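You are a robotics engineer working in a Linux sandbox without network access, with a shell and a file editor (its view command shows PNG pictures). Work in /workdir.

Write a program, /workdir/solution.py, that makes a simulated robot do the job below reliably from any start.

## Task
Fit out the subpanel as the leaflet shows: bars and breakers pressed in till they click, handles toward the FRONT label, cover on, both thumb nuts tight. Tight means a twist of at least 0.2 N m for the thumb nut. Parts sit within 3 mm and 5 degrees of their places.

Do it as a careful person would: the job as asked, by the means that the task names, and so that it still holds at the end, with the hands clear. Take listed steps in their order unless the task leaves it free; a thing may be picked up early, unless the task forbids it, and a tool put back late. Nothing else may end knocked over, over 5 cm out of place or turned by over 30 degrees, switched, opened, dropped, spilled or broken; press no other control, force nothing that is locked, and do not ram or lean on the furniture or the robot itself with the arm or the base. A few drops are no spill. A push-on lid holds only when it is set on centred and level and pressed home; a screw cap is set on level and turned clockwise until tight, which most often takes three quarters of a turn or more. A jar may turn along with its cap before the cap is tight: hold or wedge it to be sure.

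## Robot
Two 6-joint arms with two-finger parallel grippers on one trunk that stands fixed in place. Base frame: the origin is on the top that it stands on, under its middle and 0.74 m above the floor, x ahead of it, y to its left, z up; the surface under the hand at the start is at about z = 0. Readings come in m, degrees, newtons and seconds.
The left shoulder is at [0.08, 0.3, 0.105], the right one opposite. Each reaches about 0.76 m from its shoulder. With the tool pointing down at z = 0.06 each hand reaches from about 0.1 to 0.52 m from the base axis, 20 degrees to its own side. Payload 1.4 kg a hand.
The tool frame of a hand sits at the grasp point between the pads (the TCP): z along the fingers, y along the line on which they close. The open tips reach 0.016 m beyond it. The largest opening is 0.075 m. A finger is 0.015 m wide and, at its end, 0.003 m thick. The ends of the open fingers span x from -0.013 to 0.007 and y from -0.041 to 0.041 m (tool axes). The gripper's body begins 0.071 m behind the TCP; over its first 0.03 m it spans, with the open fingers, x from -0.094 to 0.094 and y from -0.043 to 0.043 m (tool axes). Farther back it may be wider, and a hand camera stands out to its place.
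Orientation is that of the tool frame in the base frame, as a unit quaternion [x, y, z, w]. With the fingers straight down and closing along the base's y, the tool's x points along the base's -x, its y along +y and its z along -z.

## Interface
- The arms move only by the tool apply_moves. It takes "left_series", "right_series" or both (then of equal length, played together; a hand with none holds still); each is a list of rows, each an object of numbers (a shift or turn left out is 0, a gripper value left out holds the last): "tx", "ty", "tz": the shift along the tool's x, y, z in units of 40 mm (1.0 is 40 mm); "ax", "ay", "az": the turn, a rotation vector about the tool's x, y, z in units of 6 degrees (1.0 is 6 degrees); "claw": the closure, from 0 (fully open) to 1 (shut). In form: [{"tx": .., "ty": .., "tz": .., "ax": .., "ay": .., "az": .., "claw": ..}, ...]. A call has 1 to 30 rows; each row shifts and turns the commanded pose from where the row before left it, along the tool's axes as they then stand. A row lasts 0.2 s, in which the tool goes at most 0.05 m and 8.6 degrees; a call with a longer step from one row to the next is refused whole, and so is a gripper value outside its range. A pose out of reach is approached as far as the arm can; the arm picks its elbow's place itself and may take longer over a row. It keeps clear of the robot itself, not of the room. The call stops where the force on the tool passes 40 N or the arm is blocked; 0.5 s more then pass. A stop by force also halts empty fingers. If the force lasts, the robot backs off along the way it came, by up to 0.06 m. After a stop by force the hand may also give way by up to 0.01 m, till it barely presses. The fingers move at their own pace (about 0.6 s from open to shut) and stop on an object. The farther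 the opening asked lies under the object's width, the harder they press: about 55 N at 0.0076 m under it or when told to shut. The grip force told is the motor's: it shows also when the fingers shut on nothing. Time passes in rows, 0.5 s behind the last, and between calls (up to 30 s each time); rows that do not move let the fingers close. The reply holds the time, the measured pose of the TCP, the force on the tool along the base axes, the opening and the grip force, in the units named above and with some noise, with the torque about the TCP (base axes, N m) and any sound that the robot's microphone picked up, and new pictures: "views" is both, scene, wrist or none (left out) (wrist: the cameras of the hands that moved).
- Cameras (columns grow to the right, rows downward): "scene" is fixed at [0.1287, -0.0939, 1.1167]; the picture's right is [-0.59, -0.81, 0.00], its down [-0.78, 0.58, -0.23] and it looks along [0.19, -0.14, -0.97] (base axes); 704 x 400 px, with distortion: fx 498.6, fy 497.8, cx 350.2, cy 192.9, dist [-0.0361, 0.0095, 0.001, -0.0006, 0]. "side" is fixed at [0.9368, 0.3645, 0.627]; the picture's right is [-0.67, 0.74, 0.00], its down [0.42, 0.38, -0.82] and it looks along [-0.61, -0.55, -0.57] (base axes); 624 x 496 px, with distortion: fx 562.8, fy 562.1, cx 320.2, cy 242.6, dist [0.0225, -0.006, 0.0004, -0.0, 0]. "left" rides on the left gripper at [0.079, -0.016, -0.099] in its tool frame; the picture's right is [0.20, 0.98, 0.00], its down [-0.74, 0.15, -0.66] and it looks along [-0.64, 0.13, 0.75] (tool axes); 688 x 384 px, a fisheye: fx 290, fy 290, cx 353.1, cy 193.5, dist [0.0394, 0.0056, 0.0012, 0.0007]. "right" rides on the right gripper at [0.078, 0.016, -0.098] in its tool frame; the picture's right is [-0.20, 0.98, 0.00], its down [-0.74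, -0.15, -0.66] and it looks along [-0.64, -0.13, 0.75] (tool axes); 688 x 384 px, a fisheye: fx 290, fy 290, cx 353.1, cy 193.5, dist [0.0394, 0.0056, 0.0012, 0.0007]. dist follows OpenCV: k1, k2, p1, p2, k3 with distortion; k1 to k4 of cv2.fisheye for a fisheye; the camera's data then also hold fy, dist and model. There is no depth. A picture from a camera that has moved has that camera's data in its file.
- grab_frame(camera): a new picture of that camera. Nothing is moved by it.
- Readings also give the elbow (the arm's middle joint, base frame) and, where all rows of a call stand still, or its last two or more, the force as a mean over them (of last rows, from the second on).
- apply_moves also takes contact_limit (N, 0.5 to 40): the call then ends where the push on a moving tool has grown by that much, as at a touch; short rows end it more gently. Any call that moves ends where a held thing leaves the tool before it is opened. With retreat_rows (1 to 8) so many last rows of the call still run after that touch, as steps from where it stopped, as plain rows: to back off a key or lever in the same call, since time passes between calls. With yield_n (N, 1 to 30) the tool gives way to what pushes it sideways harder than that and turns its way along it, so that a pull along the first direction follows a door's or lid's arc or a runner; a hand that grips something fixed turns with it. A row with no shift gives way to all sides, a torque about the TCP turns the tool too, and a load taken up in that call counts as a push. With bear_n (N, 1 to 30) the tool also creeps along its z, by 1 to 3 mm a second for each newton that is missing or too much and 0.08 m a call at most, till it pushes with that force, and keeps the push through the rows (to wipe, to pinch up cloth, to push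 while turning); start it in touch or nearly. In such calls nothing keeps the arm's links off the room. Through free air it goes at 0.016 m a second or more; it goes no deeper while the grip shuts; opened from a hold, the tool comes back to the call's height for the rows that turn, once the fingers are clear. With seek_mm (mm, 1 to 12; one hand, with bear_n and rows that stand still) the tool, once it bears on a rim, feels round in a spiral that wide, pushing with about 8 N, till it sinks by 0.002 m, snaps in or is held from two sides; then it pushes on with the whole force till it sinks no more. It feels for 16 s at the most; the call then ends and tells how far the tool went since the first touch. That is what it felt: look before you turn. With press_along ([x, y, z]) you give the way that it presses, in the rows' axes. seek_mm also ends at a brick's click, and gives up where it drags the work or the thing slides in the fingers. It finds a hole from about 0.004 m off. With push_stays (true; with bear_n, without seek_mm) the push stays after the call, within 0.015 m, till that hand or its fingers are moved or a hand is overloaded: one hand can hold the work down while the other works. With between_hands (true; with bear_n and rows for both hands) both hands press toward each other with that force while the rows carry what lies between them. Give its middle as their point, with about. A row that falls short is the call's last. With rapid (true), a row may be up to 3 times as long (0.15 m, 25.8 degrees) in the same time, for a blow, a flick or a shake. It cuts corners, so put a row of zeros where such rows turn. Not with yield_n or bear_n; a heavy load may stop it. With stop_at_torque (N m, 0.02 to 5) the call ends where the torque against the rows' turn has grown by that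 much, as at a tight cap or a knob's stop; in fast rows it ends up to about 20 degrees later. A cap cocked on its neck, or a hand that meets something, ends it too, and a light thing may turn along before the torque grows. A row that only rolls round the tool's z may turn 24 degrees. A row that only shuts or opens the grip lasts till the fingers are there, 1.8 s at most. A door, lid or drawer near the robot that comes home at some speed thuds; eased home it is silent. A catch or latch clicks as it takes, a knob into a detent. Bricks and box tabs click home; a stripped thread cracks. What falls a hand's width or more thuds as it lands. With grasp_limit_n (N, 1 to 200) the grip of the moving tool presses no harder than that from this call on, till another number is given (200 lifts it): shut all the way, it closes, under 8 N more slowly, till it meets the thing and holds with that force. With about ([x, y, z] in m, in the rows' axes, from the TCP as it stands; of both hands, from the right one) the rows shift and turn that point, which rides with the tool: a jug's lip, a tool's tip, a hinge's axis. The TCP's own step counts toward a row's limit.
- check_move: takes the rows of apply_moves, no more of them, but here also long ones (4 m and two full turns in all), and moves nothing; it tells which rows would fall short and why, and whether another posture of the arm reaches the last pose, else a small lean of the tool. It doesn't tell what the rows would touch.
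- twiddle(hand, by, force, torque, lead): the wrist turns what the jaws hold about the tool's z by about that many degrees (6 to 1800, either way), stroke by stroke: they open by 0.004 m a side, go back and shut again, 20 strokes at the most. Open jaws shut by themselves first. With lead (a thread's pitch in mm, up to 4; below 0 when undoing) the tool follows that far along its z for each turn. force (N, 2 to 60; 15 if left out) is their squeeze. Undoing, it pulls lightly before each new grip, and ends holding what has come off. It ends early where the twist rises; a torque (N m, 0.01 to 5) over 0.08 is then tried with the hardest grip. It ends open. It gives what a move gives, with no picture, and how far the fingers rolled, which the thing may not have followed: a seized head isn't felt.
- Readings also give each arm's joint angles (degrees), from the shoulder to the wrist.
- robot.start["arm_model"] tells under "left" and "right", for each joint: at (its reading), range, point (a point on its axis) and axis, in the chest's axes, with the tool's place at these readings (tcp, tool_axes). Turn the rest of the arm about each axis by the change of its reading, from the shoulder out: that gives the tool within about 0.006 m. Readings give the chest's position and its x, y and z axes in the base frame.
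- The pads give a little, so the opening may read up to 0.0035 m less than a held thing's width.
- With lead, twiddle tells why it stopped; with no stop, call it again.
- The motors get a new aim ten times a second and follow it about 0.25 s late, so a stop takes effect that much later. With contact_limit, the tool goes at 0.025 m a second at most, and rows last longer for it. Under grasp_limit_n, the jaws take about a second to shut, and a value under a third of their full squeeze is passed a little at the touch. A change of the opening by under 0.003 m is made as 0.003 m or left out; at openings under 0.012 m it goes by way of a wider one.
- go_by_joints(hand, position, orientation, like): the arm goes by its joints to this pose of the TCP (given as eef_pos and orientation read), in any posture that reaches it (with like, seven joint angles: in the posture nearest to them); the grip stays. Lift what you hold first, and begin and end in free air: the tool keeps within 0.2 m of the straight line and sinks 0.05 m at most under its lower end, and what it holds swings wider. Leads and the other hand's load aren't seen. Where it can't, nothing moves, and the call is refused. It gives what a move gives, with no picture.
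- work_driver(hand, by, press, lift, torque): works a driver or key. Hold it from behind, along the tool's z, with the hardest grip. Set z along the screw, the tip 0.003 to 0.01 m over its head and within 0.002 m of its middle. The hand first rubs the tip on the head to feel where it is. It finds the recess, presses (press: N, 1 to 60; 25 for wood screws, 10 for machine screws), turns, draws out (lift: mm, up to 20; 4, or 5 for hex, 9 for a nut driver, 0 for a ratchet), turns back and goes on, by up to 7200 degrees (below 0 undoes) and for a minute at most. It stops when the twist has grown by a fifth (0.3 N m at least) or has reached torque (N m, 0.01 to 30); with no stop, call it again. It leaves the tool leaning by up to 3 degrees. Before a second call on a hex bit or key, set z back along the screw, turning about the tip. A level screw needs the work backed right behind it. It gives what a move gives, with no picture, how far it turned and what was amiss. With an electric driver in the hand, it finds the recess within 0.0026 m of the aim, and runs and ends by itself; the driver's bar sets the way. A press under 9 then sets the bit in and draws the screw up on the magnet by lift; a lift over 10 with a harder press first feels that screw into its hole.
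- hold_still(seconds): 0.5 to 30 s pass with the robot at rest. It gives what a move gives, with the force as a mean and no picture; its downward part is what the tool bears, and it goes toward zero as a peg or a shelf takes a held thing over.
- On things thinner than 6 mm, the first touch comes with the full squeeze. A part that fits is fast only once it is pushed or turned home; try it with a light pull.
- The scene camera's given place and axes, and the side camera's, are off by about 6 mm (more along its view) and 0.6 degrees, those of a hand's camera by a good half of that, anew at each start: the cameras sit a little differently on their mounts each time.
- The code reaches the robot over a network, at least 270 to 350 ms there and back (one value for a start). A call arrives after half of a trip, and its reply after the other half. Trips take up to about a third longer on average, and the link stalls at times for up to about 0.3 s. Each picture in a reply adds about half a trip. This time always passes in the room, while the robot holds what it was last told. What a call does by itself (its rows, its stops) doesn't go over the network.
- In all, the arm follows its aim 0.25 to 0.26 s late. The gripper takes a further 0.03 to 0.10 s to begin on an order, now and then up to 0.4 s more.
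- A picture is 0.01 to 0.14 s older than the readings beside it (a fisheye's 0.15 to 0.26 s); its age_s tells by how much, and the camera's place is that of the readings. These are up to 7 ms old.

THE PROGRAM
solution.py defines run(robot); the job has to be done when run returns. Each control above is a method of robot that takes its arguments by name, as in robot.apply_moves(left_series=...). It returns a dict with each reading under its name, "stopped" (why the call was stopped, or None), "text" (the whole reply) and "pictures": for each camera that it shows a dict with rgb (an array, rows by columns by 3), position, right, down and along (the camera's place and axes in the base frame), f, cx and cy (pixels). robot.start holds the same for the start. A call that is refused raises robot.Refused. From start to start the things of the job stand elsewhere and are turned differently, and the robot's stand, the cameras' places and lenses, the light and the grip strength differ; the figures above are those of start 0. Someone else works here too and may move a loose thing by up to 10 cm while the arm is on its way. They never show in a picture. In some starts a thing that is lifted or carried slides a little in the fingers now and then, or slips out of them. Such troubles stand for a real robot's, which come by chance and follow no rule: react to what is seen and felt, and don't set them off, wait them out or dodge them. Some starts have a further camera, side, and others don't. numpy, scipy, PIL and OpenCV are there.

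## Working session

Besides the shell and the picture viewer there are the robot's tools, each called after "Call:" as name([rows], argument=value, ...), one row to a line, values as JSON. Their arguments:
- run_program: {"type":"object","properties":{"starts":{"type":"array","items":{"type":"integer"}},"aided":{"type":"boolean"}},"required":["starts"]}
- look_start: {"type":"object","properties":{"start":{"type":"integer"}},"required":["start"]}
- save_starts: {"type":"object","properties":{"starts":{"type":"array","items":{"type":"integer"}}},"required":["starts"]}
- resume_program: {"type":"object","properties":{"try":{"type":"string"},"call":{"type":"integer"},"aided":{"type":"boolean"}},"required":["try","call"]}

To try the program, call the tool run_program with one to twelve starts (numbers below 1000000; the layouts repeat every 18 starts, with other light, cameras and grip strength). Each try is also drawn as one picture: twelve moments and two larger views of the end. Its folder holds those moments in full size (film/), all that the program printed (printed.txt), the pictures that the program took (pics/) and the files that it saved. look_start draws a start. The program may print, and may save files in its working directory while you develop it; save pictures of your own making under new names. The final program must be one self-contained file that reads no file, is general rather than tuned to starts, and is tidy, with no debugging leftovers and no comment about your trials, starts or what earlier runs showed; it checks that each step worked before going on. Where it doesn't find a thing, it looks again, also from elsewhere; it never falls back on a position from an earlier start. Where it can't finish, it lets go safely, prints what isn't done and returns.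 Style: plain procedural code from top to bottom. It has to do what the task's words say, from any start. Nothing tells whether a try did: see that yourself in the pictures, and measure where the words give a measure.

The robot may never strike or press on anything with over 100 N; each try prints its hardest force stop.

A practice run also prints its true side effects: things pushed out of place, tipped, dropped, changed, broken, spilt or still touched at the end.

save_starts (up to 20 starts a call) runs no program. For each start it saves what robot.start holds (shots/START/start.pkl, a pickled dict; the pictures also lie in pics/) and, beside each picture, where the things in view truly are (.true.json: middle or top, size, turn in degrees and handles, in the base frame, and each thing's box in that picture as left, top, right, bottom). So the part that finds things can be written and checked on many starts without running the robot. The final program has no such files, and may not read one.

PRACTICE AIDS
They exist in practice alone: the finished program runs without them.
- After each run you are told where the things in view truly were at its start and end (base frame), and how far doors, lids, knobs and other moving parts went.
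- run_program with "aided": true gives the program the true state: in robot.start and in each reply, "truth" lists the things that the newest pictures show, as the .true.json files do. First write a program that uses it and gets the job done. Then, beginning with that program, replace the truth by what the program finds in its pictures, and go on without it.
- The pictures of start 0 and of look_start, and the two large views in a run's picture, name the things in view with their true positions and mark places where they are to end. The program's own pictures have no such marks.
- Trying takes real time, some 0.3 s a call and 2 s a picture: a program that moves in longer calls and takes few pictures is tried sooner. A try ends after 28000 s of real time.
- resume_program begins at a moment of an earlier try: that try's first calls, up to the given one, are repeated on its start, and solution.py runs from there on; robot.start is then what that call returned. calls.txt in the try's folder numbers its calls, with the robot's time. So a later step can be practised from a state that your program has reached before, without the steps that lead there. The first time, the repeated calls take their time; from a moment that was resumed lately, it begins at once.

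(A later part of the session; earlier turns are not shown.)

```bash
cd /workdir; cat src/55_motion.py src/60_grasps.py src/70_survey.py
```

```text
# ---------------------------------------------------------------- moving

UNLOADED = np.zeros(6)


class Setback(Exception):
    """A step did not go as planned."""


def claw_for(width):
    return float(np.clip(1 - width / 0.075, 0, 1))


def follow(arm, reply, lost_aim=False):
    """Take in a reply. Where the robot has dropped the pose that it was told, aim on from where it stands."""
    take_readings(reply)
    if reply["stopped"] or lost_aim:
        arm["aim"] = read_tool(reply, arm["hand"])
    elif "out of reach" in reply["text"]:
        arm["aim"] = forward(arm["hand"], arm["joints"] + arm["sag"])


def send(robot, arm, aims, claw=None, still=0, **options):
    """Command the tool through these poses, one row each. Returns the last reply, with all that was heard."""
    rows, heard = [], ""
    for aim in [*aims, *[aims[-1] if len(aims) else arm["aim"]] * still]:
        twist = to_twist(inv(arm["aim"]) @ aim)
        rows.append(dict(zip(("tx", "ty", "tz", "ax", "ay", "az"),
                             map(float, np.r_[twist[:3] / 0.04, np.degrees(twist[3:]) / 6]))))
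        arm["aim"] = aim
    if claw is not None:
        rows[0]["claw"] = claw
    while rows:
        now, rows = rows[:30], rows[30:]
        reply = robot.apply_moves(**{arm["hand"] + "_series": now}, **options)
        follow(arm, reply)
        heard += "".join(line for line in reply["text"].splitlines() if line.startswith("heard"))
        if reply["stopped"] or "out of reach" in reply["text"]:
            break
    return {**reply, "heard": heard}


def paced(arm, commands, step):
    """Poses for joint commands, spaced evenly by at most a step a row and eased at both ends."""
    start = inverse(arm["hand"], arm["aim"])
    path = np.r_[[start if np.isfinite(start).all() else arm["joints"]], commands]
    path = np.concatenate([path[:1]] + [np.linspace(a, b, int(np.abs(b - a).max() / 3) + 2)[1:]
                                        for a, b in zip(path, path[1:])])
    poses = forward(arm["hand"], path)
    moves = np.array([apart(a, b) for a, b in zip(poses, poses[1:])])
    length = np.r_[0, np.cumsum(np.maximum(moves[:, 0] / step, moves[:, 1] / min(7.5, 400 * step)) + 1e-9)]
    strides = np.r_[0.5, np.ones(int(length[-1])), 0.5, 0.2]
    marks = np.cumsum(strides) / strides.sum() * length[-1]
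    return forward(arm["hand"], np.array([np.interp(marks, length, column) for column in path.T]).T)


def move(robot, arm, way, step=0.035, load=None, **options):
    """Take the joints through these readings, making up for their sag and friction.

    With load (force and torque about the TCP in base axes, one or one for each reading) the tool bears on what
    it touches. Without, it is in free air, and how far it falls short is remembered as sag.
    """
    way = np.atleast_2d(way)
    heading = np.clip(np.diff(np.r_[[arm["joints"]], way], axis=0) / 0.04, -1, 1)
    commands = way + arm["sag"] + STICTION * heading
    if load is not None:
        commands = commands + load @ jacobian(arm["hand"], way[-1]) / STIFFNESS
    commands = np.clip(commands, JOINT_LOW + (0, 0, 15, 0, 0, 0) + 0.3, JOINT_HIGH - 0.3)
    reply = send(robot, arm, paced(arm, commands, step), **options)
    if load is None and not reply["stopped"]:
        miss = commands[-1] - STICTION * heading[-1] - arm["sag"] - arm["joints"]
        arm["sag"] = np.clip(arm["sag"] + miss * np.abs(heading[-1]), -5, 5)
    return reply


def glide(robot, arm, goal, step=0.012, **options):
    """Move the tool straight to a pose."""
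    way = joints_for(arm, between(where(arm), goal))
    if room_in_joints(way[-1]) < -2:
        raise Setback("a pose is out of reach")
    return move(robot, arm, way[np.isfinite(way).all(1)], step, **options)


def lift(robot, arm, rise, **options):
    """Raise the tool straight up, leaning it only as far as the joints demand."""
    here = where(arm)
    way = [raised(arm, here, height) for height in np.linspace(0, rise, int(rise / 0.012) + 2)[1:]]
    return move(robot, arm, [joints for joints in way if joints is not None] or arm["joints"], 0.015, **options)


def travel(robot, arm, goal, rise=0.0, **options):
    """Take the tool to a pose, or to so much above it, by a way that is clear of everything."""
    way = find_way(arm, goal, rise)
    if way is None:
        raise Setback("no clear way was found")
    reply = move(robot, arm, way, **options)
    if reply["stopped"]:
        raise Setback("the arm was stopped on its way: " + str(reply["stopped"]))
    return reply


def look(robot, arm, wanted=()):
    """Take a picture with the hand's camera and learn from all that it shows. Returns it and the wanted fits."""
    picture = send(robot, arm, [], still=1, views="wrist")["pictures"][arm["hand"]]
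    camera = cameras[arm["hand"]]
    if not arm["holds"] and arm["width"] > 0.01:
        sight(picture, camera, arm)
    fits = {}
    for thing in sorted(things, key=lambda t: -t["shape"]["radius"] / norm(relative(t, camera)[0][:3, 3])):
        if not thing.get("lost") and (any(thing is w for w in wanted) or len(fits) < 5):
            fit = sight(picture, camera, thing)
            if fit:
                fits[id(thing)] = fit
    return picture, [fits.get(id(thing)) for thing in wanted]


# ---------------------------------------------------------------- grasps and seats

FINGERTIP = 0.0156
BARS = ("brass", "silver")


def depth_inside(shape, points):
    """How deep the deepest of the points lies in a shape; negative if all are outside."""
    return max(-(points @ s["planes"][:, :3].T + s["planes"][:, 3]).max(1).min() for s in shape["solids"])


def grasps_about(kind, pinch, width, tilts, depths, final=False):
    """Grasps that close along the y axis of a frame in the part, tilted about it, each as deep as it may go.

    With final, the untilted ones are those with which the part is set into its seat.
    """
    grasps, opening = [], min(width + 0.017, 0.075)
    fingers = hand_points("right", opening)
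    for tilt, flip in itertools.product(tilts, (0, 180)):
        for depth in depths if abs(tilt) < 20 or kind in PAINT else depths[-1:]:
            pose = pinch @ spin(Y, tilt) @ spin(Z, flip) @ DOWN @ shift(z=depth / 1000 - FINGERTIP)
            if depth_inside(SHAPES[kind], transform(pose, fingers)) < -0.0019:
                grasps.append({"pose": pose, "width": width, "opening": opening, "final": final and tilt == 0})
                break
    return grasps


def grasps_for(kind):
    steep = [s * t for s in (-1, 1) for t in (10, 20, 35, 42, 48, 55)]
    if kind in PAINT:
        width = 2 * SHAPES[kind]["points"][:, X].max()
        nose = grasps_about(kind, shift(z=0.0505), 0.044, [0, *steep, -70, 70, -90, 90], (8, 7, 6, 5, 4), True)
        for grasp in nose[:2]:  # off the middle, so that the fingers' flare clears the next breaker
            grasp["pose"] = grasp["pose"] @ shift(0.003)
        return nose + grasps_about(kind, shift(z=0.03) @ spin(Z, 90), width, range(-180, 180, 45), (6,))
    if kind == "nut":
        return [grasp for turn in range(0, 180, 30) for grasp in grasps_about(
            kind, shift(z=0.01) @ spin(Z, turn), 0.025, (0, -12, 12, -24, 24, -45, 45, -135, 135, 180), (5, 3), True)]
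    if kind == "cover":
        return [grasp for y in (-0.0585, 0.0585)
                for grasp in grasps_about(kind, shift(0, y, 0.011), 0.012, (0,), (5,), True)]
    return (grasps_about(kind, shift(z=0.009), 0.01, [0, *steep, -140, 140, 180], (4, 2), True)
            + grasps_about(kind, shift(0.0055, 0, 0.0082) @ spin(X, 90), 0.0165,
                           [side + t for side in (0, 180) for t in (0, *steep)], (3, 0)))


def list_seats():
    """Where each part belongs in the enclosure, in the order of the leaflet's steps."""
    places = [("brass", 0, shift(-0.03, -0.062, 0.0302)), ("silver", 0, shift(0.03, 0.062, 0.0302))]
    slots = 0
    for colour in BREAKER_ROW:
        wide = 2 if colour == "green" else 1
        places.append((colour, 1, shift((slots + wide / 2 - 6) * SLOT_PITCH / 1000, 0, 0.01)))
        slots += wide
    places += [("cover", 2, shift(z=0.052)), ("nut", 3, shift(-0.15, -0.064, 0.055)), ("nut", 3, shift(0.15, 0.064, 0.055))]
    return [{"kind": kind, "step": step, "pose": pose, "part": None, "done": False} for kind, step, pose in places]


GRASPS = {kind: grasps_for(kind) for kind in SHAPES if kind != "enclosure"}


# ---------------------------------------------------------------- surveying the table

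PARKED = np.array([130.0, 10.0, 78.0, 65.0, 0.0, 0.0])
UNSEEN_HEIGHT = 0.15


def park(robot, arm):
    """Fold an arm up and swing it aside, out of the other's way and out of the scene camera's sight."""
    joints = PARKED * (SIDE[arm["hand"]], 1, 1, 1, 1, 1)
    if np.abs(arm["joints"] - joints).max() > 15:
        travel(robot, arm, tool_at(arm, joints))


def take_turn(robot, arm):
    """Clear the table for one arm."""
    for other in arms.values():
        if other is not arm:
            park(robot, other)


def map_clutter(view):
    """Heights to keep above: over what the scene picture shows but no known thing explains, and over the robot's feet."""
    spots = MAP_CORNER + CELL * np.stack(np.indices(MAP_SIZE), -1)
    numbers = pixel_numbers(view, np.pad(spots, ((0, 0), (0, 0), (0, 1))))
    shown, known = view["shown"][numbers], (view["body"] >= 0)[numbers]
    odd = (np.maximum(view["odd"], busy(view))[numbers] > 0.75) & (spots[..., X] > 0.07)
    near_half = np.abs(spots[:, 0, X] - 0.2) < 0.25
    bare = (known | (misfit(view["seen"], np.multiply(TABLE, 1.3)) < 0.3)[numbers]) & shown
    rows = np.flatnonzero(bare[near_half].sum(0) > 0.5 * shown[near_half].sum(0))
    odd[:, :rows.min() + 5] = odd[:, rows.max() - 5:] = False
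    odd &= widen(known.astype(np.uint8), 0.014) == 0
    _, pieces, sizes, _ = cv2.connectedComponentsWithStats(odd.astype(np.uint8))
    odd &= (sizes[:, cv2.CC_STAT_AREA] * CELL ** 2 > 1.5e-4)[pieces]
    solid_parts = 1 - widen(1 - widen(odd.astype(np.uint8), 0.026), 0.026)
    inward = cv2.distanceTransform(solid_parts, cv2.DIST_L2, 3) * CELL
    heights = np.minimum(0.09 + 1.5 * inward, 0.3) * solid_parts
    heights = np.maximum(heights, UNSEEN_HEIGHT * (~shown & (spots[..., X] > 0.25)))
    feet = [np.c_[circle(0.06, 12) + POLE, np.full(12, 0.6)]]
    for hand in SIDE:
        feet += [np.c_[circle(0.05, 12) + shoulder(hand)[:2], np.full(12, 0.36)],
                 box((0, 90), 300 * SIDE[hand] + np.array([-105, 105]), (0, 12), BLACK)["points"]]
    room["fixed"] = np.maximum(heights, draw_blocks(feet)).astype(np.float32)


def overview(robot):
    """Park both arms and take in the whole table from the scene camera."""
    for arm in arms.values():
        park(robot, arm)
    picture = robot.grab_frame(camera="scene")["pictures"]["scene"]
    for thing in things:
        if not thing["lost"]:
            sight(picture, cameras["scene"], thing)
    view = compare(picture, cameras["scene"])
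    find(view, ["enclosure"], places_around((0.35, 0), (0.3, 0.65), 0.01))
    find(view, ["cover"], places_around((0.35, 0), (0.3, 0.65), 0.005))
    map_clutter(view)
    return view


def viewpoint(arm, place, roll):
    """A clear pose of the tool that aims at a place from about a hand's length, as upright as can be; or None."""
    outward = place[:2] - shoulder(arm["hand"])[:2]
    heading = spin(Z, np.degrees(np.arctan2(outward[1], outward[0])))
    leans, turns, gaps = (a.ravel() for a in np.meshgrid(np.arange(0.0, 56, 4), (0, -30, 30, -60, 60), (0.11, 0.14, 0.18)))
    poses = shift(*place[:2], 0.02) @ heading @ spin(Y, -leans) @ spin(Z, roll + turns) @ DOWN @ shift(z=-gaps)
    joints = joints_for(arm, poses)
    clear = headroom(widen(height_map(), 0.025), poses, hand_points(arm["hand"], arm["width"])) > 0.015
    cost = np.where(clear & (room_in_joints(joints) > 2), leans + np.abs(turns) / 3 + 200 * gaps, np.inf)
    return poses[cost.argmin()] if np.isfinite(cost.min()) else None


def visit(robot, arm, place, roll):
    """Take a picture of a place with a hand's camera; None if the arm can't get there."""
    pose = viewpoint(arm, place, roll)
    if pose is None or find_way(arm, pose) is None:
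        return None
    take_turn(robot, arm)
    travel(robot, arm, pose)
    return look(robot, arm)[0]


def enclosure():
    return next((t for t in things if t["kind"] == "enclosure" and not t["lost"]), None)


def inspect(robot, place, roll):
    """Look for missing things around a place with a hand's camera."""
    for arm in sorted(arms.values(), key=lambda a: norm(place - shoulder(a["hand"])[:2])):
        picture = visit(robot, arm, place, roll)
        if picture:
            find(compare(picture, cameras[arm["hand"]]), missing_kinds(), places_around(place, 0.15, 0.004))
            return


def calibrate(robot):
    """Let each arm see the enclosure from three sides, which tells the filter how that arm errs."""
    for hand, arm in arms.items():
        for along, roll in ((0.1, 0), (0.05, 60), (0.12, -60)):
            visit(robot, arm, transform(where(enclosure()), (-SIDE[hand] * along, 0, 0)), roll)


def survey(robot):
    """Find whatever is missing: follow the scene camera's leads with a hand's camera, then comb the table."""
    for attempt, roll in enumerate((0, 60, -60)):
        view = overview(robot)
        if not missing_kinds():
            return
        middle = np.array([0.3, -0.1])
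        if enclosure():
            middle = where(enclosure())[:2, 3]
            if not room["calibrated"]:
                calibrate(robot)
                room["calibrated"] = True
        guesses = all_guesses(view, missing_kinds(), places_around((0.33, 0), (0.28, 0.7), 0.005))
        leads = [(g["pose"][:2, 3], g["kind"], g["score"]) for g in guesses]
        if attempt:
            leads += [(place, None, 0) for place in places_around(middle + (0.05, 0.06), (0.19, 0.42), 0.125)]
        visited = []
        for place, kind, _ in sorted(leads, key=lambda lead: 3 * max(norm(lead[0] - middle), 0.3) - lead[2]):
            known = [where(t)[:2, 3] for t in things if not t["lost"] and not t["seated"]]
            fresh = all(norm(place - p) > 0.07 for p in visited) and all(norm(place - p) > 0.03 for p in known)
            if fresh and len(visited) < 12 + 10 * attempt and (kind in missing_kinds() if kind else missing_kinds()):
                inspect(robot, place, roll)
                visited.append(place)
    overview(robot)
```

```bash
cd /workdir; cat src/65_finding.py; cat dev/hooks.py dev/aided.py
```

```text
# ---------------------------------------------------------------- finding things

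POLE = np.array([-0.02, 0.0])


def stances_for(kind):
    """The poses in which a thing can rest on the table, the usual ones first."""
    turns = [np.eye(4)]
    if kind in PAINT:
        turns += [spin(Y, 90), spin(Y, -90), spin(X, 90), spin(X, -90)]
    elif kind in BARS:
        turns += [spin(X, 90), spin(X, 180), spin(Y, 90), spin(Y, -90)]
    elif kind == "nut":
        turns += [spin(X, 180), spin(X, 90)]
    corners = [transform(turn, SHAPES[kind]["points"]) for turn in turns]
    return [shift(*-(c.max(0) + c.min(0))[:2] / 2, -c[:, Z].min()) @ turn for turn, c in zip(turns, corners)]


def is_round(kind, pose):
    """Whether a thing that rests so looks the same however it is turned on the table."""
    return kind == "nut" and abs(pose[Z, Z]) > 0.7


STANCES = {kind: stances_for(kind) for kind in SHAPES}


def misfit(seen, colour):
    """From 0 to 1: how unlike a colour, in light or shade, are the colours seen (relative to the table's)."""
    wanted = np.asarray(colour, np.float32) / np.float32(TABLE)
    light, wanted_light = seen.mean(-1, keepdims=True), wanted.mean(-1, keepdims=True)
    tint, wanted_tint = (seen - light) / (light + 0.15), (wanted - wanted_light) / (wanted_light + 0.15)
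    share = (tint * wanted_tint).sum(-1, keepdims=True) / ((wanted_tint ** 2).sum(-1, keepdims=True) + 1e-6)
    off_tint = norm(tint - np.clip(share, 0.55, 1.3) * wanted_tint, axis=-1)
    lighter = np.log((light + 0.1) / (wanted_light + 0.1))
    off_light = np.maximum(-lighter - 0.65, (lighter - 0.25) * (wanted_light < 0.5))[..., 0]
    return np.clip(np.maximum((off_tint - 0.08) / 0.22, off_light / 0.3), 0, 1)


def robot_spheres(camera):
    """Centres, in the camera's frame, and radii of spheres that cover the robot, save the camera's own hand."""
    spheres = [(*POLE, 0.02, 0.065)]
    for hand, arm in arms.items():
        chain = [link[:3, 3] for link in arm["parent"]["pose"] @ np.array(links(hand, arm["joints"]))]
        spheres += [(x, 0.3 * SIDE[hand] + y, 0, 0.035) for x in (0.025, 0.06) for y in np.linspace(-0.09, 0.09, 7)]
        joints = [chain[0] * (1, 1, 0), *chain[1:5]][:4 if camera["parent"] is arm else 5]
        spheres += [(*p, 0.06) for a, b in zip(joints, joints[1:]) for p in np.linspace(a, b, 7)]
        if camera["parent"] is not arm:
            spheres += [(*p, 0.025) for p in transform(where(arm), hand_points(hand, arm["width"])[::2])]
    spheres = np.array(spheres)
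    centres = transform(inv(where(camera)), spheres[:, :3])
    outside = norm(centres, axis=1) > 1.2 * spheres[:, 3]
    return centres[outside], spheres[outside, 3]


def compare(picture, camera):
    """Set a picture against what is known: for each pixel, its colour and how far that is unexplained."""
    height, width = picture["rgb"].shape[:2]
    pixels = np.stack(np.meshgrid(np.arange(width), np.arange(height)), -1).reshape(-1, 2).astype(float)
    rays, scene, eye = sight_lines(picture, pixels), scenery(camera), where(camera)
    depth, body, _, colour, _ = cast(scene, rays)
    places = transform(eye, rays * depth[:, None])
    shown = in_picture(picture, pixels, 1) & (np.abs(places[:, :2] - (0.4, 0)) < (0.5, 0.85)).all(1) & (body != 0) & (body != 1)
    for sphere in zip(*robot_spheres(camera)):
        shown &= ~passes_near(rays, sphere[0][None], sphere[1])[:, 0]
    colours = cv2.GaussianBlur(picture["rgb"].astype(np.float32), (0, 0), 0.7).reshape(-1, 3)
    bare = colours[shown & (body < 0) & (np.abs(places[:, :2] - (0.3, 0)) < (0.25, 0.4)).all(1)]
    bare = bare if len(bare) > 500 else colours
    low, high = np.quantile(bare.sum(1), (0.5, 0.85))
    seen = colours / np.median(bare[(bare.sum(1) >= low) & (bare.sum(1) <= high)], 0)
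    odd = misfit(seen, colour * np.where(body < 0, 1.15, 1)[:, None]) * shown
    return {"picture": picture, "camera": camera, "scene": scene, "eye": eye, "size": (height, width), "pixels": pixels,
            "rays": rays, "depth": depth, "body": body, "places": places, "shown": shown, "seen": seen, "odd": odd,
            "merits": {}}


def top_view(shape, stance):
    """Some points of a shape that show from above, their colours, and a ring round it at its foot and top."""
    corners = transform(stance, shape["points"])
    spots = np.random.default_rng(0).uniform(corners.min(0), corners.max(0), (1500, 3))
    eye = shift(z=3.0) @ DOWN
    rays = transform(inv(eye), spots)
    rays /= norm(rays, axis=1, keepdims=True)
    coarse = {"shape": assemble([s for s in shape["solids"] if s["radius"] > 0.006])}
    depth, body, _, colour, _ = cast({"table": inv(eye), "bodies": [(coarse, inv(eye) @ stance)]}, rays)
    chosen = []
    for paint in np.unique(colour[body == 0], axis=0):
        alike = np.flatnonzero((body == 0) & (colour == paint).all(1))
        chosen += list(alike[:round(np.sqrt(len(alike)) * 0.8)])
    points = transform(eye, rays[chosen] * depth[chosen, None])
    border = np.array([(x, y) for x in (-1, -0.5, 0, 0.5, 1) for y in (-1, -0.5, 0, 0.5, 1) if 0.5 < abs(x * y) + max(abs(x), abs(y)) < 2])
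    border = border[np.abs(border).max(1) == 1] * (corners.max(0)[:2] + 0.006)
    rings = [np.c_[border, np.full(len(border), z)] for z in (0, np.median(points[:, Z]))]
    return np.concatenate([points, *rings]), colour[chosen]


def pixel_numbers(view, points):
    """Where points of the base frame fall in a view's arrays; the corner pixel stands for all outside."""
    pixels = np.rint(project(view["picture"], transform(inv(view["eye"]), points))).astype(int)
    return np.where(in_picture(view["picture"], pixels, 1), pixels @ (1, view["size"][1]), 0)


def busy(view):
    """From 0 to 1: how much fine detail each pixel has that no known thing or plain colour accounts for."""
    light = view["seen"].mean(1).reshape(view["size"]).astype(np.float32)
    size = max(1.5, 0.0035 * view["picture"]["f"] / view["eye"][Z, 3])
    soft = cv2.GaussianBlur(light, (0, 0), size)
    detail = cv2.GaussianBlur(np.abs(light - soft) / (soft + 0.1), (0, 0), size / 2)
    taken = ((view["body"] >= 0) | (view["odd"] > 0.9) | ~view["shown"]).reshape(view["size"]).astype(np.uint8)
    taken = cv2.dilate(cv2.morphologyEx(taken, cv2.MORPH_OPEN, np.ones((2 * int(size) + 1,) * 2)), np.ones((int(4 * size) | 1,) * 2))
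    return np.clip(detail / 0.06, 0, 1).ravel() * (taken == 0).ravel()


def merit(view, colour):
    """For each pixel, how much speaks for a new surface of this colour there."""
    colour = tuple(colour)
    if colour not in view["merits"]:
        news = busy(view) if colour == SILVER else view["odd"]
        view["merits"][colour] = (news - 1.6 * misfit(view["seen"], colour)) * view["shown"]
    return view["merits"][colour]


def rough_scores(view, guess, poses):
    """How well the colours seen suit a guess's top view at each of these poses: 1 at best."""
    points, colours = guess["top"]
    numbers = pixel_numbers(view, transform(poses, points).reshape(-1, 3)).reshape(len(poses), -1).T
    inside = sum(merit(view, colour)[row] for colour, row in zip(colours, numbers))
    around = np.maximum(merit(view, guess["main colour"])[numbers[len(colours):]], 0).reshape(2, -1, len(poses))
    return inside / len(guess["telling"]) - 0.8 * around.min(0).mean(0)


def guesses_for(view, kind, shape, stance, places):
    """The places and turns at which a thing in this stance might lie, judged by colour alone."""
    points, colours = top_view(shape, stance)
    telling = np.flatnonzero((misfit(colours / TABLE, TABLE) > 0.5) | (kind == "silver") & (colours == SILVER).all(1))
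    anchor = telling[norm(points[telling, :2], axis=1).argmin()]
    guess = {"kind": kind, "shape": shape, "stance": stance, "top": (points, colours), "telling": telling,
             "main colour": np.median(colours[telling], 0)}
    anchors = np.c_[places, np.full(len(places), points[anchor, Z])]
    places = places[merit(view, colours[anchor])[pixel_numbers(view, anchors)] > 0.4]
    if not len(places):
        return []
    count = 1 if is_round(kind, stance) else 72 if shape["radius"] > 0.1 else 36
    turns = spin(Z, np.arange(count) * 360 / count) @ shift(*-points[anchor, :2])
    scores = np.array([rough_scores(view, guess, shift(*places.T) @ turn) for turn in turns])
    guesses = []
    for quarter in np.array_split(np.arange(count), min(count, 4)):
        best, turn = scores[quarter].max(0), quarter[scores[quarter].argmax(0)]
        for _ in range(14):
            i = best.argmax()
            if best[i] > 0.25:
                guesses.append({**guess, "pose": shift(*places[i]) @ turns[turn[i]], "score": best[i]})
                best[norm(places - places[i], axis=1) < 0.02] = 0
    return guesses


def cover_up(view, shape, pose):
    """The pixels at which a shape with this pose in the camera would show, with its depth and colour there."""
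    near = np.flatnonzero(passes_near(view["rays"], transform(pose, shape["middle"])[None], shape["radius"])[:, 0])
    depth, body, part, colour, _ = cast({**view["scene"], "bodies": [({"shape": shape}, pose)]}, view["rays"][near])
    colour[shape["radii"][part] * view["picture"]["f"] < 3 * depth] = shape["solids"][0]["colour"]
    shows = (body == 0) & (depth < view["depth"][near]) & view["shown"][near]
    return near[shows], depth[shows], colour[shows], shows.sum() / max((body == 0).sum(), 1)


def try_guess(view, guess):
    """Fit a guess's edges, then reckon how much of the picture it explains. None if too little of it shows."""
    pose = guess["pose"] @ guess["stance"]
    turn = 0.01 if is_round(guess["kind"], pose) else 3 if guess["shape"]["radius"] > 0.1 else 6
    prior = on_table(pose, 3.5, turn) + spread(1.5, 1.5, 1.5, 0.7, 0.7, 0.7)
    fit = fit_pose(view["picture"], view["scene"], guess, inv(view["eye"]) @ pose, prior)
    if not fit:
        return None
    pixels, depth, colour, share = cover_up(view, guess["shape"], fit["pose"])
    if share < 0.65:
        return None
    wrong = misfit(view["seen"][pixels], colour)
    return {**guess, **fit, "pixels": pixels, "depth": depth, "wrong": wrong, "share": share,
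            "gain": (view["odd"][pixels] - wrong).sum(), "telling": misfit(colour / TABLE, TABLE).sum()}


def is_convincing(found):
    if found["kind"] in ("enclosure", "cover", "silver"):
        return found["support"] > (0.42 if found["kind"] == "enclosure" else 0.55) and found["wrong"].mean() < 0.35
    return found["support"] > 0.66 and found["gain"] > 0.4 * found["telling"]


def adopt(view, found):
    """Add a find to the known things, set flat on the table, and mark its pixels as explained."""
    level = view["eye"] @ found["pose"] @ inv(found["stance"])
    pose = shift(*level[:2, 3]) @ spin(Z, np.degrees(np.arctan2(level[1, 0], level[0, 0]))) @ found["stance"]
    thing = next((t for t in things if t["kind"] == found["kind"] and t["lost"]), None)
    if thing is None:
        thing = new_frame(None, pose, MODEL_ERROR, kind=found["kind"], shape=found["shape"], seated=False, failures={})
        things.append(thing)
    reset_frame(thing, None, pose, on_table(pose, 8, 0.01 if is_round(found["kind"], pose) else 3))
    thing["lost"] = False
    room["ground"].append(pose[:2, 3])
    sight(view["picture"], view["camera"], thing)
    view["scene"] = scenery(view["camera"])
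    for key, values in (("odd", found["wrong"]), ("depth", found["depth"]), ("body", len(things) + 1)):
        view[key][found["pixels"]] = values
    view["merits"] = {}
    return thing


def missing_kinds():
    """A kind for each thing of the job whose place is not known."""
    kinds = ["enclosure"] + [seat["kind"] for seat in seats if not seat["part"]]
    for thing in things:
        if not thing["lost"] and not thing["seated"]:
            kinds.remove(thing["kind"])
    return kinds


def places_around(middle, reach, step):
    spans = [np.arange(m - r, m + r, step) for m, r in zip(middle, np.broadcast_to(reach, 2))]
    return np.stack(np.meshgrid(*spans), -1).reshape(-1, 2)


def all_guesses(view, kinds, places):
    return [guess for kind in sorted(set(kinds)) for stance in STANCES[kind]
            for guess in guesses_for(view, kind, SHAPES[kind], stance, places)]


def promise(guess):
    """Parts mostly stand upright, sometimes lie on a side, and only seldom rest otherwise."""
    rank = [stance is guess["stance"] for stance in STANCES[guess["kind"]]].index(True)
    return guess["score"] + (0.3, 0, 0, -0.2, -0.2)[rank]


def find(view, kinds, places):
    """Look among these places for missing things of these kinds, the plainest first."""
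    guesses = all_guesses(view, set(kinds) & set(missing_kinds()), places)
    for _ in range(20):
        guesses = sorted((g for g in guesses if g["kind"] in missing_kinds() and g["score"] > 0.25), key=promise, reverse=True)
        if not guesses:
            return
        reach = 0.4 * guesses[0]["shape"]["radius"] + 0.006
        rivals = [g for g in guesses if norm(g["pose"][:2, 3] - guesses[0]["pose"][:2, 3]) < reach][:6]
        guesses = [g for g in guesses if not any(g is rival for rival in rivals)]
        finds = [found for found in (try_guess(view, rival) for rival in rivals) if found]
        size = max([len(found["pixels"]) for found in finds], default=1)
        best = max(finds, key=lambda found: found["gain"] / size + found["support"], default=None)
        if best and is_convincing(best):
            adopt(view, best)
            for guess in guesses:
                guess["score"] = rough_scores(view, guess, guess["pose"][None])[0]

# ================= development hooks =================
import pickle as _pk, time as _tm
np.set_printoptions(precision=2,suppress=True,linewidth=200)
_LOG=[];_N=[0];_FITS=[]
def mm(T): t=to_twist(T);return np.r_[t[:3]*1000,np.degrees(t[3:])].round(2)
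def kind_of(t):
    n=t['name']
    return n.split()[0] if 'breaker' in n or 'bar' in n else 'enclosure' if 'enclosure' in n else 'cover' if 'cover' in n else 'nut' if 'nut' in n else None
def tpose(t,flip=0):
    R=spin(Z,t['yaw'])
    if t['tilt']>45: R=R@(spin(X,90 if flip else -90) if 'bar' in t['name'] else spin(Y,90 if flip else -90))
    return shift(*t['centre'])@R@shift(z=-t['size'][2]/2)
class _Spy:
    def __init__(s,robot): s._r=robot;s.start=robot.start;s.Refused=robot.Refused;_pk.dump(('start',{a:b for a,b in robot.start.items() if a!='pictures'}),open('log.pkl','ab'))
    def __getattr__(s,name):
        f=getattr(s._r,name)
        def g(**k):
            r=f(**k);_N[0]+=1
            for c,p in r.get('pictures',{}).items(): p['call']=_N[0];p['name']=c
            with open('log.pkl','ab') as o: _pk.dump(('call',_N[0],name,k,dict({a:b for a,b in r.items() if a!='pictures'},cams=list(r.get('pictures',{})))),o)
            return r
        return g
_sight=sight
def sight(picture,camera,frame,*a,**k):
    fit=_sight(picture,camera,frame,*a,**k)
    if fit:
        with open('log.pkl','ab') as o: _pk.dump(('fit',picture.get('call',0),picture.get('name'),frame.get('kind','hand'),dict(fit,edges=dict(points=fit['edges']['points'].astype(np.float32)))),o)
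    return fit
def say(*a): print(f'[{_N[0]}]',*a,flush=True)
def aided_init(robot):
    set_up(robot.start)
    for t in robot.start['truth']:
        k=kind_of(t)
        if k and t['tilt']<45:
            T=tpose(t);things.append(new_frame(None,T,on_table(T,3,2),kind=k,shape=SHAPES[k]))
        elif k:
            c=np.array(t['centre']);room['fixed']=np.maximum(room['fixed'],draw_blocks([np.c_[circle(.045,12)+c[:2],[.05 if k=='green' else .025]*12]]))
    for h in SIDE: sight(robot.start['pictures'][h],cameras[h],arms[h])
def near(kind,xy): return min((t for t in things if t['kind']==kind),key=lambda t:norm(where(t)[:2,3]-xy))
def show(r,h='right'):
    t=r['text'];i=t.find('sound');return f"F {r.get(h+'_mean force',r[h+'_force'])} w {r[h+'_width']} g {r[h+'_finger_force']} stop {r['stopped']} {t[i-10:i+80] if i>=0 else ''} {[k for k in r if 'sound' in k]}"

def extra(r): return [l for l in r['text'].splitlines() if not l.startswith(('left','right','chest','t:'))]
def tru(r,part):
    p=where(part)[:3,3];T=[t for t in r.get('truth',[]) if kind_of(t)==part['kind']]
    if not T: return None
    t=min(T,key=lambda t:norm(np.array(t['centre'][:2])-p[:2]));return t['centre'],t['yaw'],t['tilt'],t['foot_top_z']
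def checkpoint(name):
    _pk.dump((belief,arms,cameras,things,room,seats,SHAPES),open(f'cp_{name}_{_N[0]}.pkl','wb'));say('checkpoint',name)
def restore(robot,f):
    b,a,c,t,r,s,sh=_pk.load(open(f,'rb'));seats[:]=s;SHAPES['enclosure']=sh['enclosure'];belief.update(b);arms.update(a);cameras.update(c);things[:]=t;room.update(r);take_readings(robot.start)
```

```bash
cd /workdir; cat dev/test6.py dev/test7.py dev/test8.py dev/test3.py
```

```text
def about_tcp(T,*s): A=adjoint(inv(T));return A@spread(*s)@A.T
def t_pick(robot,arm,part,G,rise=.045,**k):
    g=lambda h:shift(z=h)@where(part)@G['pose']
    travel(robot,arm,g(0),rise,claw=claw_for(G['opening']));look(robot,arm,[part])
    move(robot,arm,raised(arm,g(0),.018),.012);f=look(robot,arm,[part])[1][0];say('hover',f and round(f['support'],2),mm(inv(g(.018))@where(arm)))
    glide(robot,arm,g(0),.006,load=UNLOADED);say('down',mm(inv(g(0))@where(arm)))
    r=send(robot,arm,[],claw=1.0,still=4,**k);say('grip',show(r,arm['hand']),mm(inv(g(0))@where(arm)))
    e=to_twist(inv(where(arm))@where(part)@G['pose']);T=from_twist(e*[1,0,1,0,1,0])@inv(G['pose'])
    reset_frame(part,arm,T,about_tcp(T,1.5,.3,1.5,1.5,2,.4));arm['holds']=part
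    lift(robot,arm,.03);f=look(robot,arm,[part])[1][0];say('in hand',f and round(f['support'],2),mm(part['pose']@G['pose']),arm['sag'])
def t_align(robot,arm,part,E,seat,rises):
    g=lambda h:where(E)@shift(z=h)@seat@inv(part['pose']);off=lambda:mm(inv(where(E)@seat)@where(part))
    travel(robot,arm,g(0),rises[0]);look(robot,arm,[part,E])
    for h in rises[1:]:
        glide(robot,arm,g(h),.008);a=off();f=look(robot,arm,[part,E])[1];say('h',h,a,off(),[x and round(x['support'],2) for x in f],tru(arm['reply'],part))
def t_release(robot,arm,part,E,opening,rise=.04):
    send(robot,arm,[],claw=claw_for(opening),still=3);reset_frame(part,E,inv(where(E))@where(part),spread(2,2,2,2,2,2));arm['holds']=None
    lift(robot,arm,rise);f=look(robot,arm,[part,E])[1];say('released',mm(part['pose']),[x and round(x['support'],2) for x in f],tru(arm['reply'],part))
CORNER=np.array([.04,.0049,0])
def tilted(seat,e,pitch,roll,inset=(0,0,0),yaw=0):
    c=CORNER*(*e,0);return seat@shift(*c+np.array(inset)*(-e[0],-e[1],1))@spin(Z,yaw*e[0]*e[1])@spin(Y,pitch*e[0])@spin(X,-roll*e[1])@shift(*-c)
def t_bar(robot,arm,part,E,seat,e,side=2.5,down=3):
    S=where(E)@seat;off=lambda T:mm(inv(T)@where(part));corner=lambda:(transform(inv(S)@where(part),CORNER*(*e,0))-CORNER*(*e,0))*1000
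    def stage(name,poses,forces,ats):
        tools=np.array(poses)@inv(part['pose']);W=[]
        for P,T,f,at in zip(poses,tools,forces,ats):
            F=S[:3,:3]@(np.array(f)*(*e,-1));W.append(np.r_[F,np.cross(transform(P,at)-T[:3,3],F)])
        r=move(robot,arm,joints_for(arm,tools),.005,load=np.array(W),still=1);say(name,corner(),off(S)[3:],r[arm['hand']+'_force'],r['heard'],r['stopped'],tru(r,part));return r
    c=CORNER*(*e,0);o=np.zeros(3)
    stage('touch',[tilted(S,e,6,15,(.003,.002,.003))],[(0,0,down)],[c])
    stage('side',[tilted(S,e,6,15,(.003,.0005,.001))],[(0,side,down)],[c])
    stage('end',[tilted(S,e,6,15,(0,.0005,.001))],[(side,side,down)],[c])
    stage('pitch',[tilted(S,e,p,15,(0,.0005,.001),.7) for p in (4,2,0)],[(side,side,down)]*3,[c,c,o])
    stage('roll',[tilted(S,e,0,p) for p in (15,10,5,0)],[(side/2,side,down+2)]*4,[o]*4)
    for F in (12,22,32):
        if stage('press',[S],[(0,0,F)],[o])['heard']: break
    stage('unload',[S],[(0,0,0)],[o])
def run(robot):
    robot=_Spy(robot);aided_init(robot);arm=arms['right'];E=near('enclosure',(0,0));seats=list_seats()
    for p,a in (((.25,-.33,.15),0),((.3,-.25,.15),70),((.3,-.3,.14),-60)):
        travel(robot,arm,shift(*p)@spin(Z,a)@DOWN);look(robot,arm)
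    part=near('silver',(0,0));t_pick(robot,arm,part,GRASPS['silver'][0]);seat=seats[1]['pose'];e=(1,-1)
    t_align(robot,arm,part,E,tilted(seat,e,6,15,(.003,.002,0)),(.04,.02,.009));checkpoint('bar')
    t_bar(robot,arm,part,E,seat,e);t_release(robot,arm,part,E,.018)
    part=near('cover',(0,0));t_pick(robot,arm,part,GRASPS['cover'][0]);seat=seats[13]['pose']
    t_align(robot,arm,part,E,seat,(.05,.035,.02));checkpoint('cover')
    g=lambda h:where(E)@shift(z=h)@seat@inv(part['pose']);off=lambda:mm(inv(where(E)@seat)@where(part))
    for h,F in ((.01,0),(0,0),(0,6),(0,0)):
        r=glide(robot,arm,g(h),.005,load=np.array([0,0,-F,0,0,0]));say('cover',off(),show(r),r['heard'],tru(r,part))
    t_release(robot,arm,part,E,.025);checkpoint('nut')
def about_tcp(T,*s): A=adjoint(inv(T));return A@spread(*s)@A.T
def t_pick(robot,arm,part,G,rise=.045,**k):
    g=lambda h:shift(z=h)@where(part)@G['pose']
    travel(robot,arm,g(0),rise,claw=claw_for(G['opening']));look(robot,arm,[part])
    move(robot,arm,raised(arm,g(0),.018),.012);f=look(robot,arm,[part])[1][0];say('hover',f and round(f['support'],2),mm(inv(g(.018))@where(arm)))
    glide(robot,arm,g(0),.006,load=UNLOADED);say('down',mm(inv(g(0))@where(arm)))
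    r=send(robot,arm,[],claw=1.0,still=4,**k);say('grip',show(r,arm['hand']),mm(inv(g(0))@where(arm)))
    e=to_twist(inv(where(arm))@where(part)@G['pose']);T=from_twist(e*[1,0,1,0,1,0])@inv(G['pose'])
    reset_frame(part,arm,T,about_tcp(T,1.5,.3,1.5,1.5,2,.4));arm['holds']=part
    lift(robot,arm,.03);f=look(robot,arm,[part])[1][0];say('in hand',f and round(f['support'],2),mm(part['pose']@G['pose']),arm['sag'])
def t_align(robot,arm,part,E,seat,rises):
    g=lambda h:where(E)@shift(z=h)@seat@inv(part['pose']);off=lambda:mm(inv(where(E)@seat)@where(part))
    travel(robot,arm,g(0),rises[0]);look(robot,arm,[part,E])
    for h in rises[1:]:
        glide(robot,arm,g(h),.008);a=off();f=look(robot,arm,[part,E])[1];say('h',h,a,off(),[x and round(x['support'],2) for x in f],tru(arm['reply'],part))
def t_release(robot,arm,part,E,opening,rise=.04):
    send(robot,arm,[],claw=claw_for(opening),still=3);reset_frame(part,E,inv(where(E))@where(part),spread(2,2,2,2,2,2));arm['holds']=None
    lift(robot,arm,rise);f=look(robot,arm,[part,E])[1];say('released',mm(part['pose']),[x and round(x['support'],2) for x in f],tru(arm['reply'],part))
CORNER=np.array([.04,.0049,0])
def tilted(seat,e,pitch,roll,inset=(0,0,0),yaw=0):
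    c=CORNER*(*e,0);return seat@shift(*c+np.array(inset)*(-e[0],-e[1],1))@spin(Z,yaw*e[0]*e[1])@spin(Y,pitch*e[0])@spin(X,-roll*e[1])@shift(*-c)
def t_bar(robot,arm,part,E,seat,e,side=2.5,down=3):
    S=where(E)@seat;off=lambda T:mm(inv(T)@where(part));corner=lambda:(transform(inv(S)@where(part),CORNER*(*e,0))-CORNER*(*e,0))*1000
    def stage(name,poses,forces,ats):
        tools=np.array(poses)@inv(part['pose']);W=[]
        for P,T,f,at in zip(poses,tools,forces,ats):
            F=S[:3,:3]@(np.array(f)*(*e,-1));W.append(np.r_[F,np.cross(transform(P,at)-T[:3,3],F)])
        r=move(robot,arm,joints_for(arm,tools),.005,load=np.array(W),still=1);say(name,corner(),off(S)[3:],r[arm['hand']+'_force'],r['heard'],r['stopped'],tru(r,part));return r
    c=CORNER*(*e,0);o=np.zeros(3)
    stage('touch',[tilted(S,e,6,15,(.003,.002,.003))],[(0,0,down)],[c])
    stage('side',[tilted(S,e,6,15,(.003,.0005,.001))],[(0,side,down)],[c])
    stage('end',[tilted(S,e,6,15,(0,.0005,.001))],[(side,side,down)],[c])
    stage('pitch',[tilted(S,e,p,15,(0,.0005,.001),.7) for p in (4,2,0)],[(side,side,down)]*3,[c,c,o])
    stage('roll',[tilted(S,e,0,p) for p in (15,10,5,0)],[(side/2,side,down+2)]*4,[o]*4)
    for F in (12,22,32):
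        if stage('press',[S],[(0,0,F)],[o])['heard']: break
    stage('unload',[S],[(0,0,0)],[o])

def run(robot):
    robot=_Spy(robot);restore(robot,'/workdir/runs/014_start0/cp_on_20.pkl');arm=arms['right'];E=near('enclosure',(0,0));part=arm['holds']
    G=GRASPS['nut'][0];seat=list_seats()[15]['pose']
    def tool(angle,grip,h): return where(E)@shift(*(inv(where(E))@where(part))[:2,3],h)@spin(Z,angle)@grip
    def defl(): return ((inverse('right',arm['aim'])-arm['joints']-arm['sag'])*STIFFNESS)[5].round(2)
    h=(inv(where(E))@where(part))[2,3];grip=shift(z=-h)@inv(where(E)@shift(*(inv(where(E))@where(part))[:2,3]))@where(arm)
    a0=np.degrees(np.arctan2(-grip[1,0],-grip[0,0]));grip=G['pose'];j=arm['joints'][5]
    A=np.arange(-180,180,5.);J=joints_for(arm,np.array([tool(a,grip,h) for a in A]));lo=A[np.argmin(abs(J[:,5]+95))];say(a0,lo,h)
    r=move(robot,arm,joints_for(arm,np.array([where(part)@spin(Z,-a)@inv(part['pose']) for a in np.arange(5,90,5)])),.03,load=np.array([0,0,-5,0,0,0]));say('first',defl(),show(r),extra(r))
    for k in range(16):
        send(robot,arm,[],claw=claw_for(.036),still=2)
        if arm['holds']: arm['holds']=None;reset_frame(part,E,shift(.15,.064,h),spread(.5,.5,1,.5,.5,.01))
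        loosen(part,spread(.1,.1,.8,.1,.1,.01));h=part['pose'][2,3]
        B=np.arange(lo-190,lo+1,5.);J=joints_for(arm,np.array([tool(a,grip,h) for a in B]));i=np.argmin(abs(J[:,5]-arm['joints'][5]))
        move(robot,arm,J[i:],.03);f=look(robot,arm,[part])[1][0];h=part['pose'][2,3];e=mm(inv(tool(lo,grip,h))@where(arm))
        r=send(robot,arm,[],claw=1.0,still=1,grasp_limit_n=12);g=(r['right_width'],r['right_finger_force']);t=r['t']
        r=move(robot,arm,joints_for(arm,np.array([tool(a,grip,h) for a in B[::-1]])),.03,load=np.array([0,0,-2,0,0,0]),stop_at_torque=.12)
        say(k,mm(part['pose']),round(f['support'],2),e[:3],g,round(r['t']-t,1),arm['joints'][5].round(1),defl(),r['right_wrist_torque'],r['stopped'],extra(r))
        if r['stopped']: break
    checkpoint('snug')
    r=send(robot,arm,[],claw=1.0,still=1,grasp_limit_n=40)
    for tq in (.1,.1,.2,.2,.3,.3,.3,.3,.4,.4,.4,0):
        r=move(robot,arm,arm['joints'],.01,load=np.array([0,0,0,0,0,-tq]),still=2);say(tq,arm['joints'][5].round(2),defl(),r['right_wrist_torque'],r['right_finger_force'],extra(r))
    send(robot,arm,[],claw=claw_for(.04),still=3);lift(robot,arm,.02);loosen(part,spread(.1,.1,.8,.1,.1,.01));look(robot,arm,[part]);say(mm(part['pose']))
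_adopt=adopt
def adopt(view,f):
    t=_adopt(view,f);i=[s is f['stance'] for s in STANCES[f['kind']]].index(True)
    say('found',f['kind'],i,(transform(where(t),t['shape']['middle'])[:2]*1000).round(),f"su {f['support']:.2f} sc {f['score']:.2f}");return t
def run(robot):
    robot=_Spy(robot);set_up(robot.start);seats[:]=list_seats();room['fixed']=np.full(MAP_SIZE,UNSEEN_HEIGHT,np.float32)
    for h in SIDE: sight(robot.start['pictures'][h],cameras[h],arms[h])
    survey(robot);np.save('fixed.npy',room['fixed'].astype(np.float16));checkpoint('survey');say('missing',missing_kinds())
    T=[t for t in robot.start['truth'] if kind_of(t)]
    for t in things:
        c=transform(where(t),t['shape']['middle']);u=min(T,key=lambda u:norm(np.array(u['centre'][:2])-c[:2]));d=norm(np.array(u['centre'][:2])-c[:2])
        if kind_of(u)!=t['kind'] or d>.025 or (u['tilt']>45)!=(where(t)[2,2]<.7): say('ODD',t['kind'],c*1000,kind_of(u),u['tilt'],d)
    print('\n'*40)
NO=np.zeros(3)
def t_pick(robot,arm,part,grip,opening,rise=.05,**k):
    g=lambda h:shift(z=h)@where(part)@grip
    travel(robot,arm,g(rise),claw=claw_for(opening));look(robot,arm,[part])
    glide(robot,arm,g(.025));f=look(robot,arm,[part])[1][0];say('hover',f['support'],mm(inv(g(.025))@where(arm)))
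    glide(robot,arm,g(.008));say('near',mm(inv(g(.008))@where(arm)))
    glide(robot,arm,g(0),push=NO,step=.005);say('down',mm(inv(g(0))@where(arm)))
    r=send(robot,arm,[],claw=1.0,still=4,**k);say('grip',show(r,arm['hand']),mm(inv(g(0))@where(arm)))
    T=inv(where(arm))@where(part);reset_frame(part,arm,T,adjoint(inv(T))@spread(2,1.5,2,2,3,2)@adjoint(inv(T)).T);arm['holds']=part
    glide(robot,arm,shift(z=.03)@where(arm));f=look(robot,arm,[part])[1][0];say('in hand',f['support'],mm(part['pose']@grip))
def t_insert(robot,arm,part,E,seat,rises,forces,name):
    g=lambda h:where(E)@shift(z=h)@seat@inv(part['pose']);off=lambda:mm(inv(where(E)@seat)@where(part))
    travel(robot,arm,g(rises[0]));look(robot,arm,[part,E])
    for h in rises[1:]:
        glide(robot,arm,g(h),step=.008);a=off();f=look(robot,arm,[part,E])[1];say('h',h,a,off(),[x and round(x['support'],2) for x in f],tru(arm['reply'],part))
    checkpoint(name)
    r=glide(robot,arm,g(0),step=.004,push=NO,still=2);say('in',off(),show(r),extra(r),tru(r,part))
    for F in forces:
        r=move(robot,arm,joints_for(arm,g(0)),.005,push=np.array([0,0,-F]),still=2);say('F',F,off(),show(r),extra(r),tru(r,part))
        if r['stopped'] or extra(r): break
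    move(robot,arm,joints_for(arm,g(0)),push=NO);look(robot,arm,[part,E]);say('unloaded',off())
    r=move(robot,arm,joints_for(arm,g(.002)),push=np.array([0,0,4.]),still=2);say('pull',off(),show(r),extra(r),tru(r,part))
    r=move(robot,arm,joints_for(arm,g(0)),push=np.array([0,0,-15.]),still=2);say('again',off(),show(r),extra(r),tru(r,part))
    move(robot,arm,joints_for(arm,g(0)),push=NO)
def t_release(robot,arm,part,E,opening,rise=.04):
    send(robot,arm,[],claw=claw_for(opening),still=3);reset_frame(part,E,inv(where(E))@where(part),spread(2,2,2,2,2,2));arm['holds']=None
    glide(robot,arm,shift(z=rise)@where(arm));f=look(robot,arm,[part,E])[1];say('released',mm(part['pose']),[x and round(x['support'],2) for x in f])
def run(robot):
    robot=_Spy(robot);aided_init(robot);arm=arms['right'];E=near('enclosure',(0,0))
    for p,a in (((.25,-.33,.15),0),((.3,-.25,.15),70),((.3,-.3,.14),-60)):
        travel(robot,arm,shift(*p)@spin(Z,a)@DOWN);look(robot,arm)
    part=near('silver',(0,0));grip=shift(z=.006+.0156)@spin(Z,90)@DOWN
    grip=shift(z=.006+.0156)@DOWN
    t_pick(robot,arm,part,grip,.03,.05)
    t_insert(robot,arm,part,E,shift(.03,.062,.032),(.04,.025,.015,.008),(5,10,20,30,38),'bar')
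    t_release(robot,arm,part,E,.018)
    for xy,kind,slot,yaw in (((.265,-.4),'red',10,0),((.399,-.538),'blue',11,0)):
        part=near(kind,xy);grip=shift(z=.0425+.0156)@spin(Z,yaw)@DOWN;seat=shift((slot-5.5)*.0254,0,.0105)
        t_pick(robot,arm,part,grip,.06)
        t_insert(robot,arm,part,E,seat,(.085,.07,.045,.02) if slot==11 else (.07,.045,.03,.018),(5,10,20,30,38),kind)
        t_release(robot,arm,part,E,.056)
```

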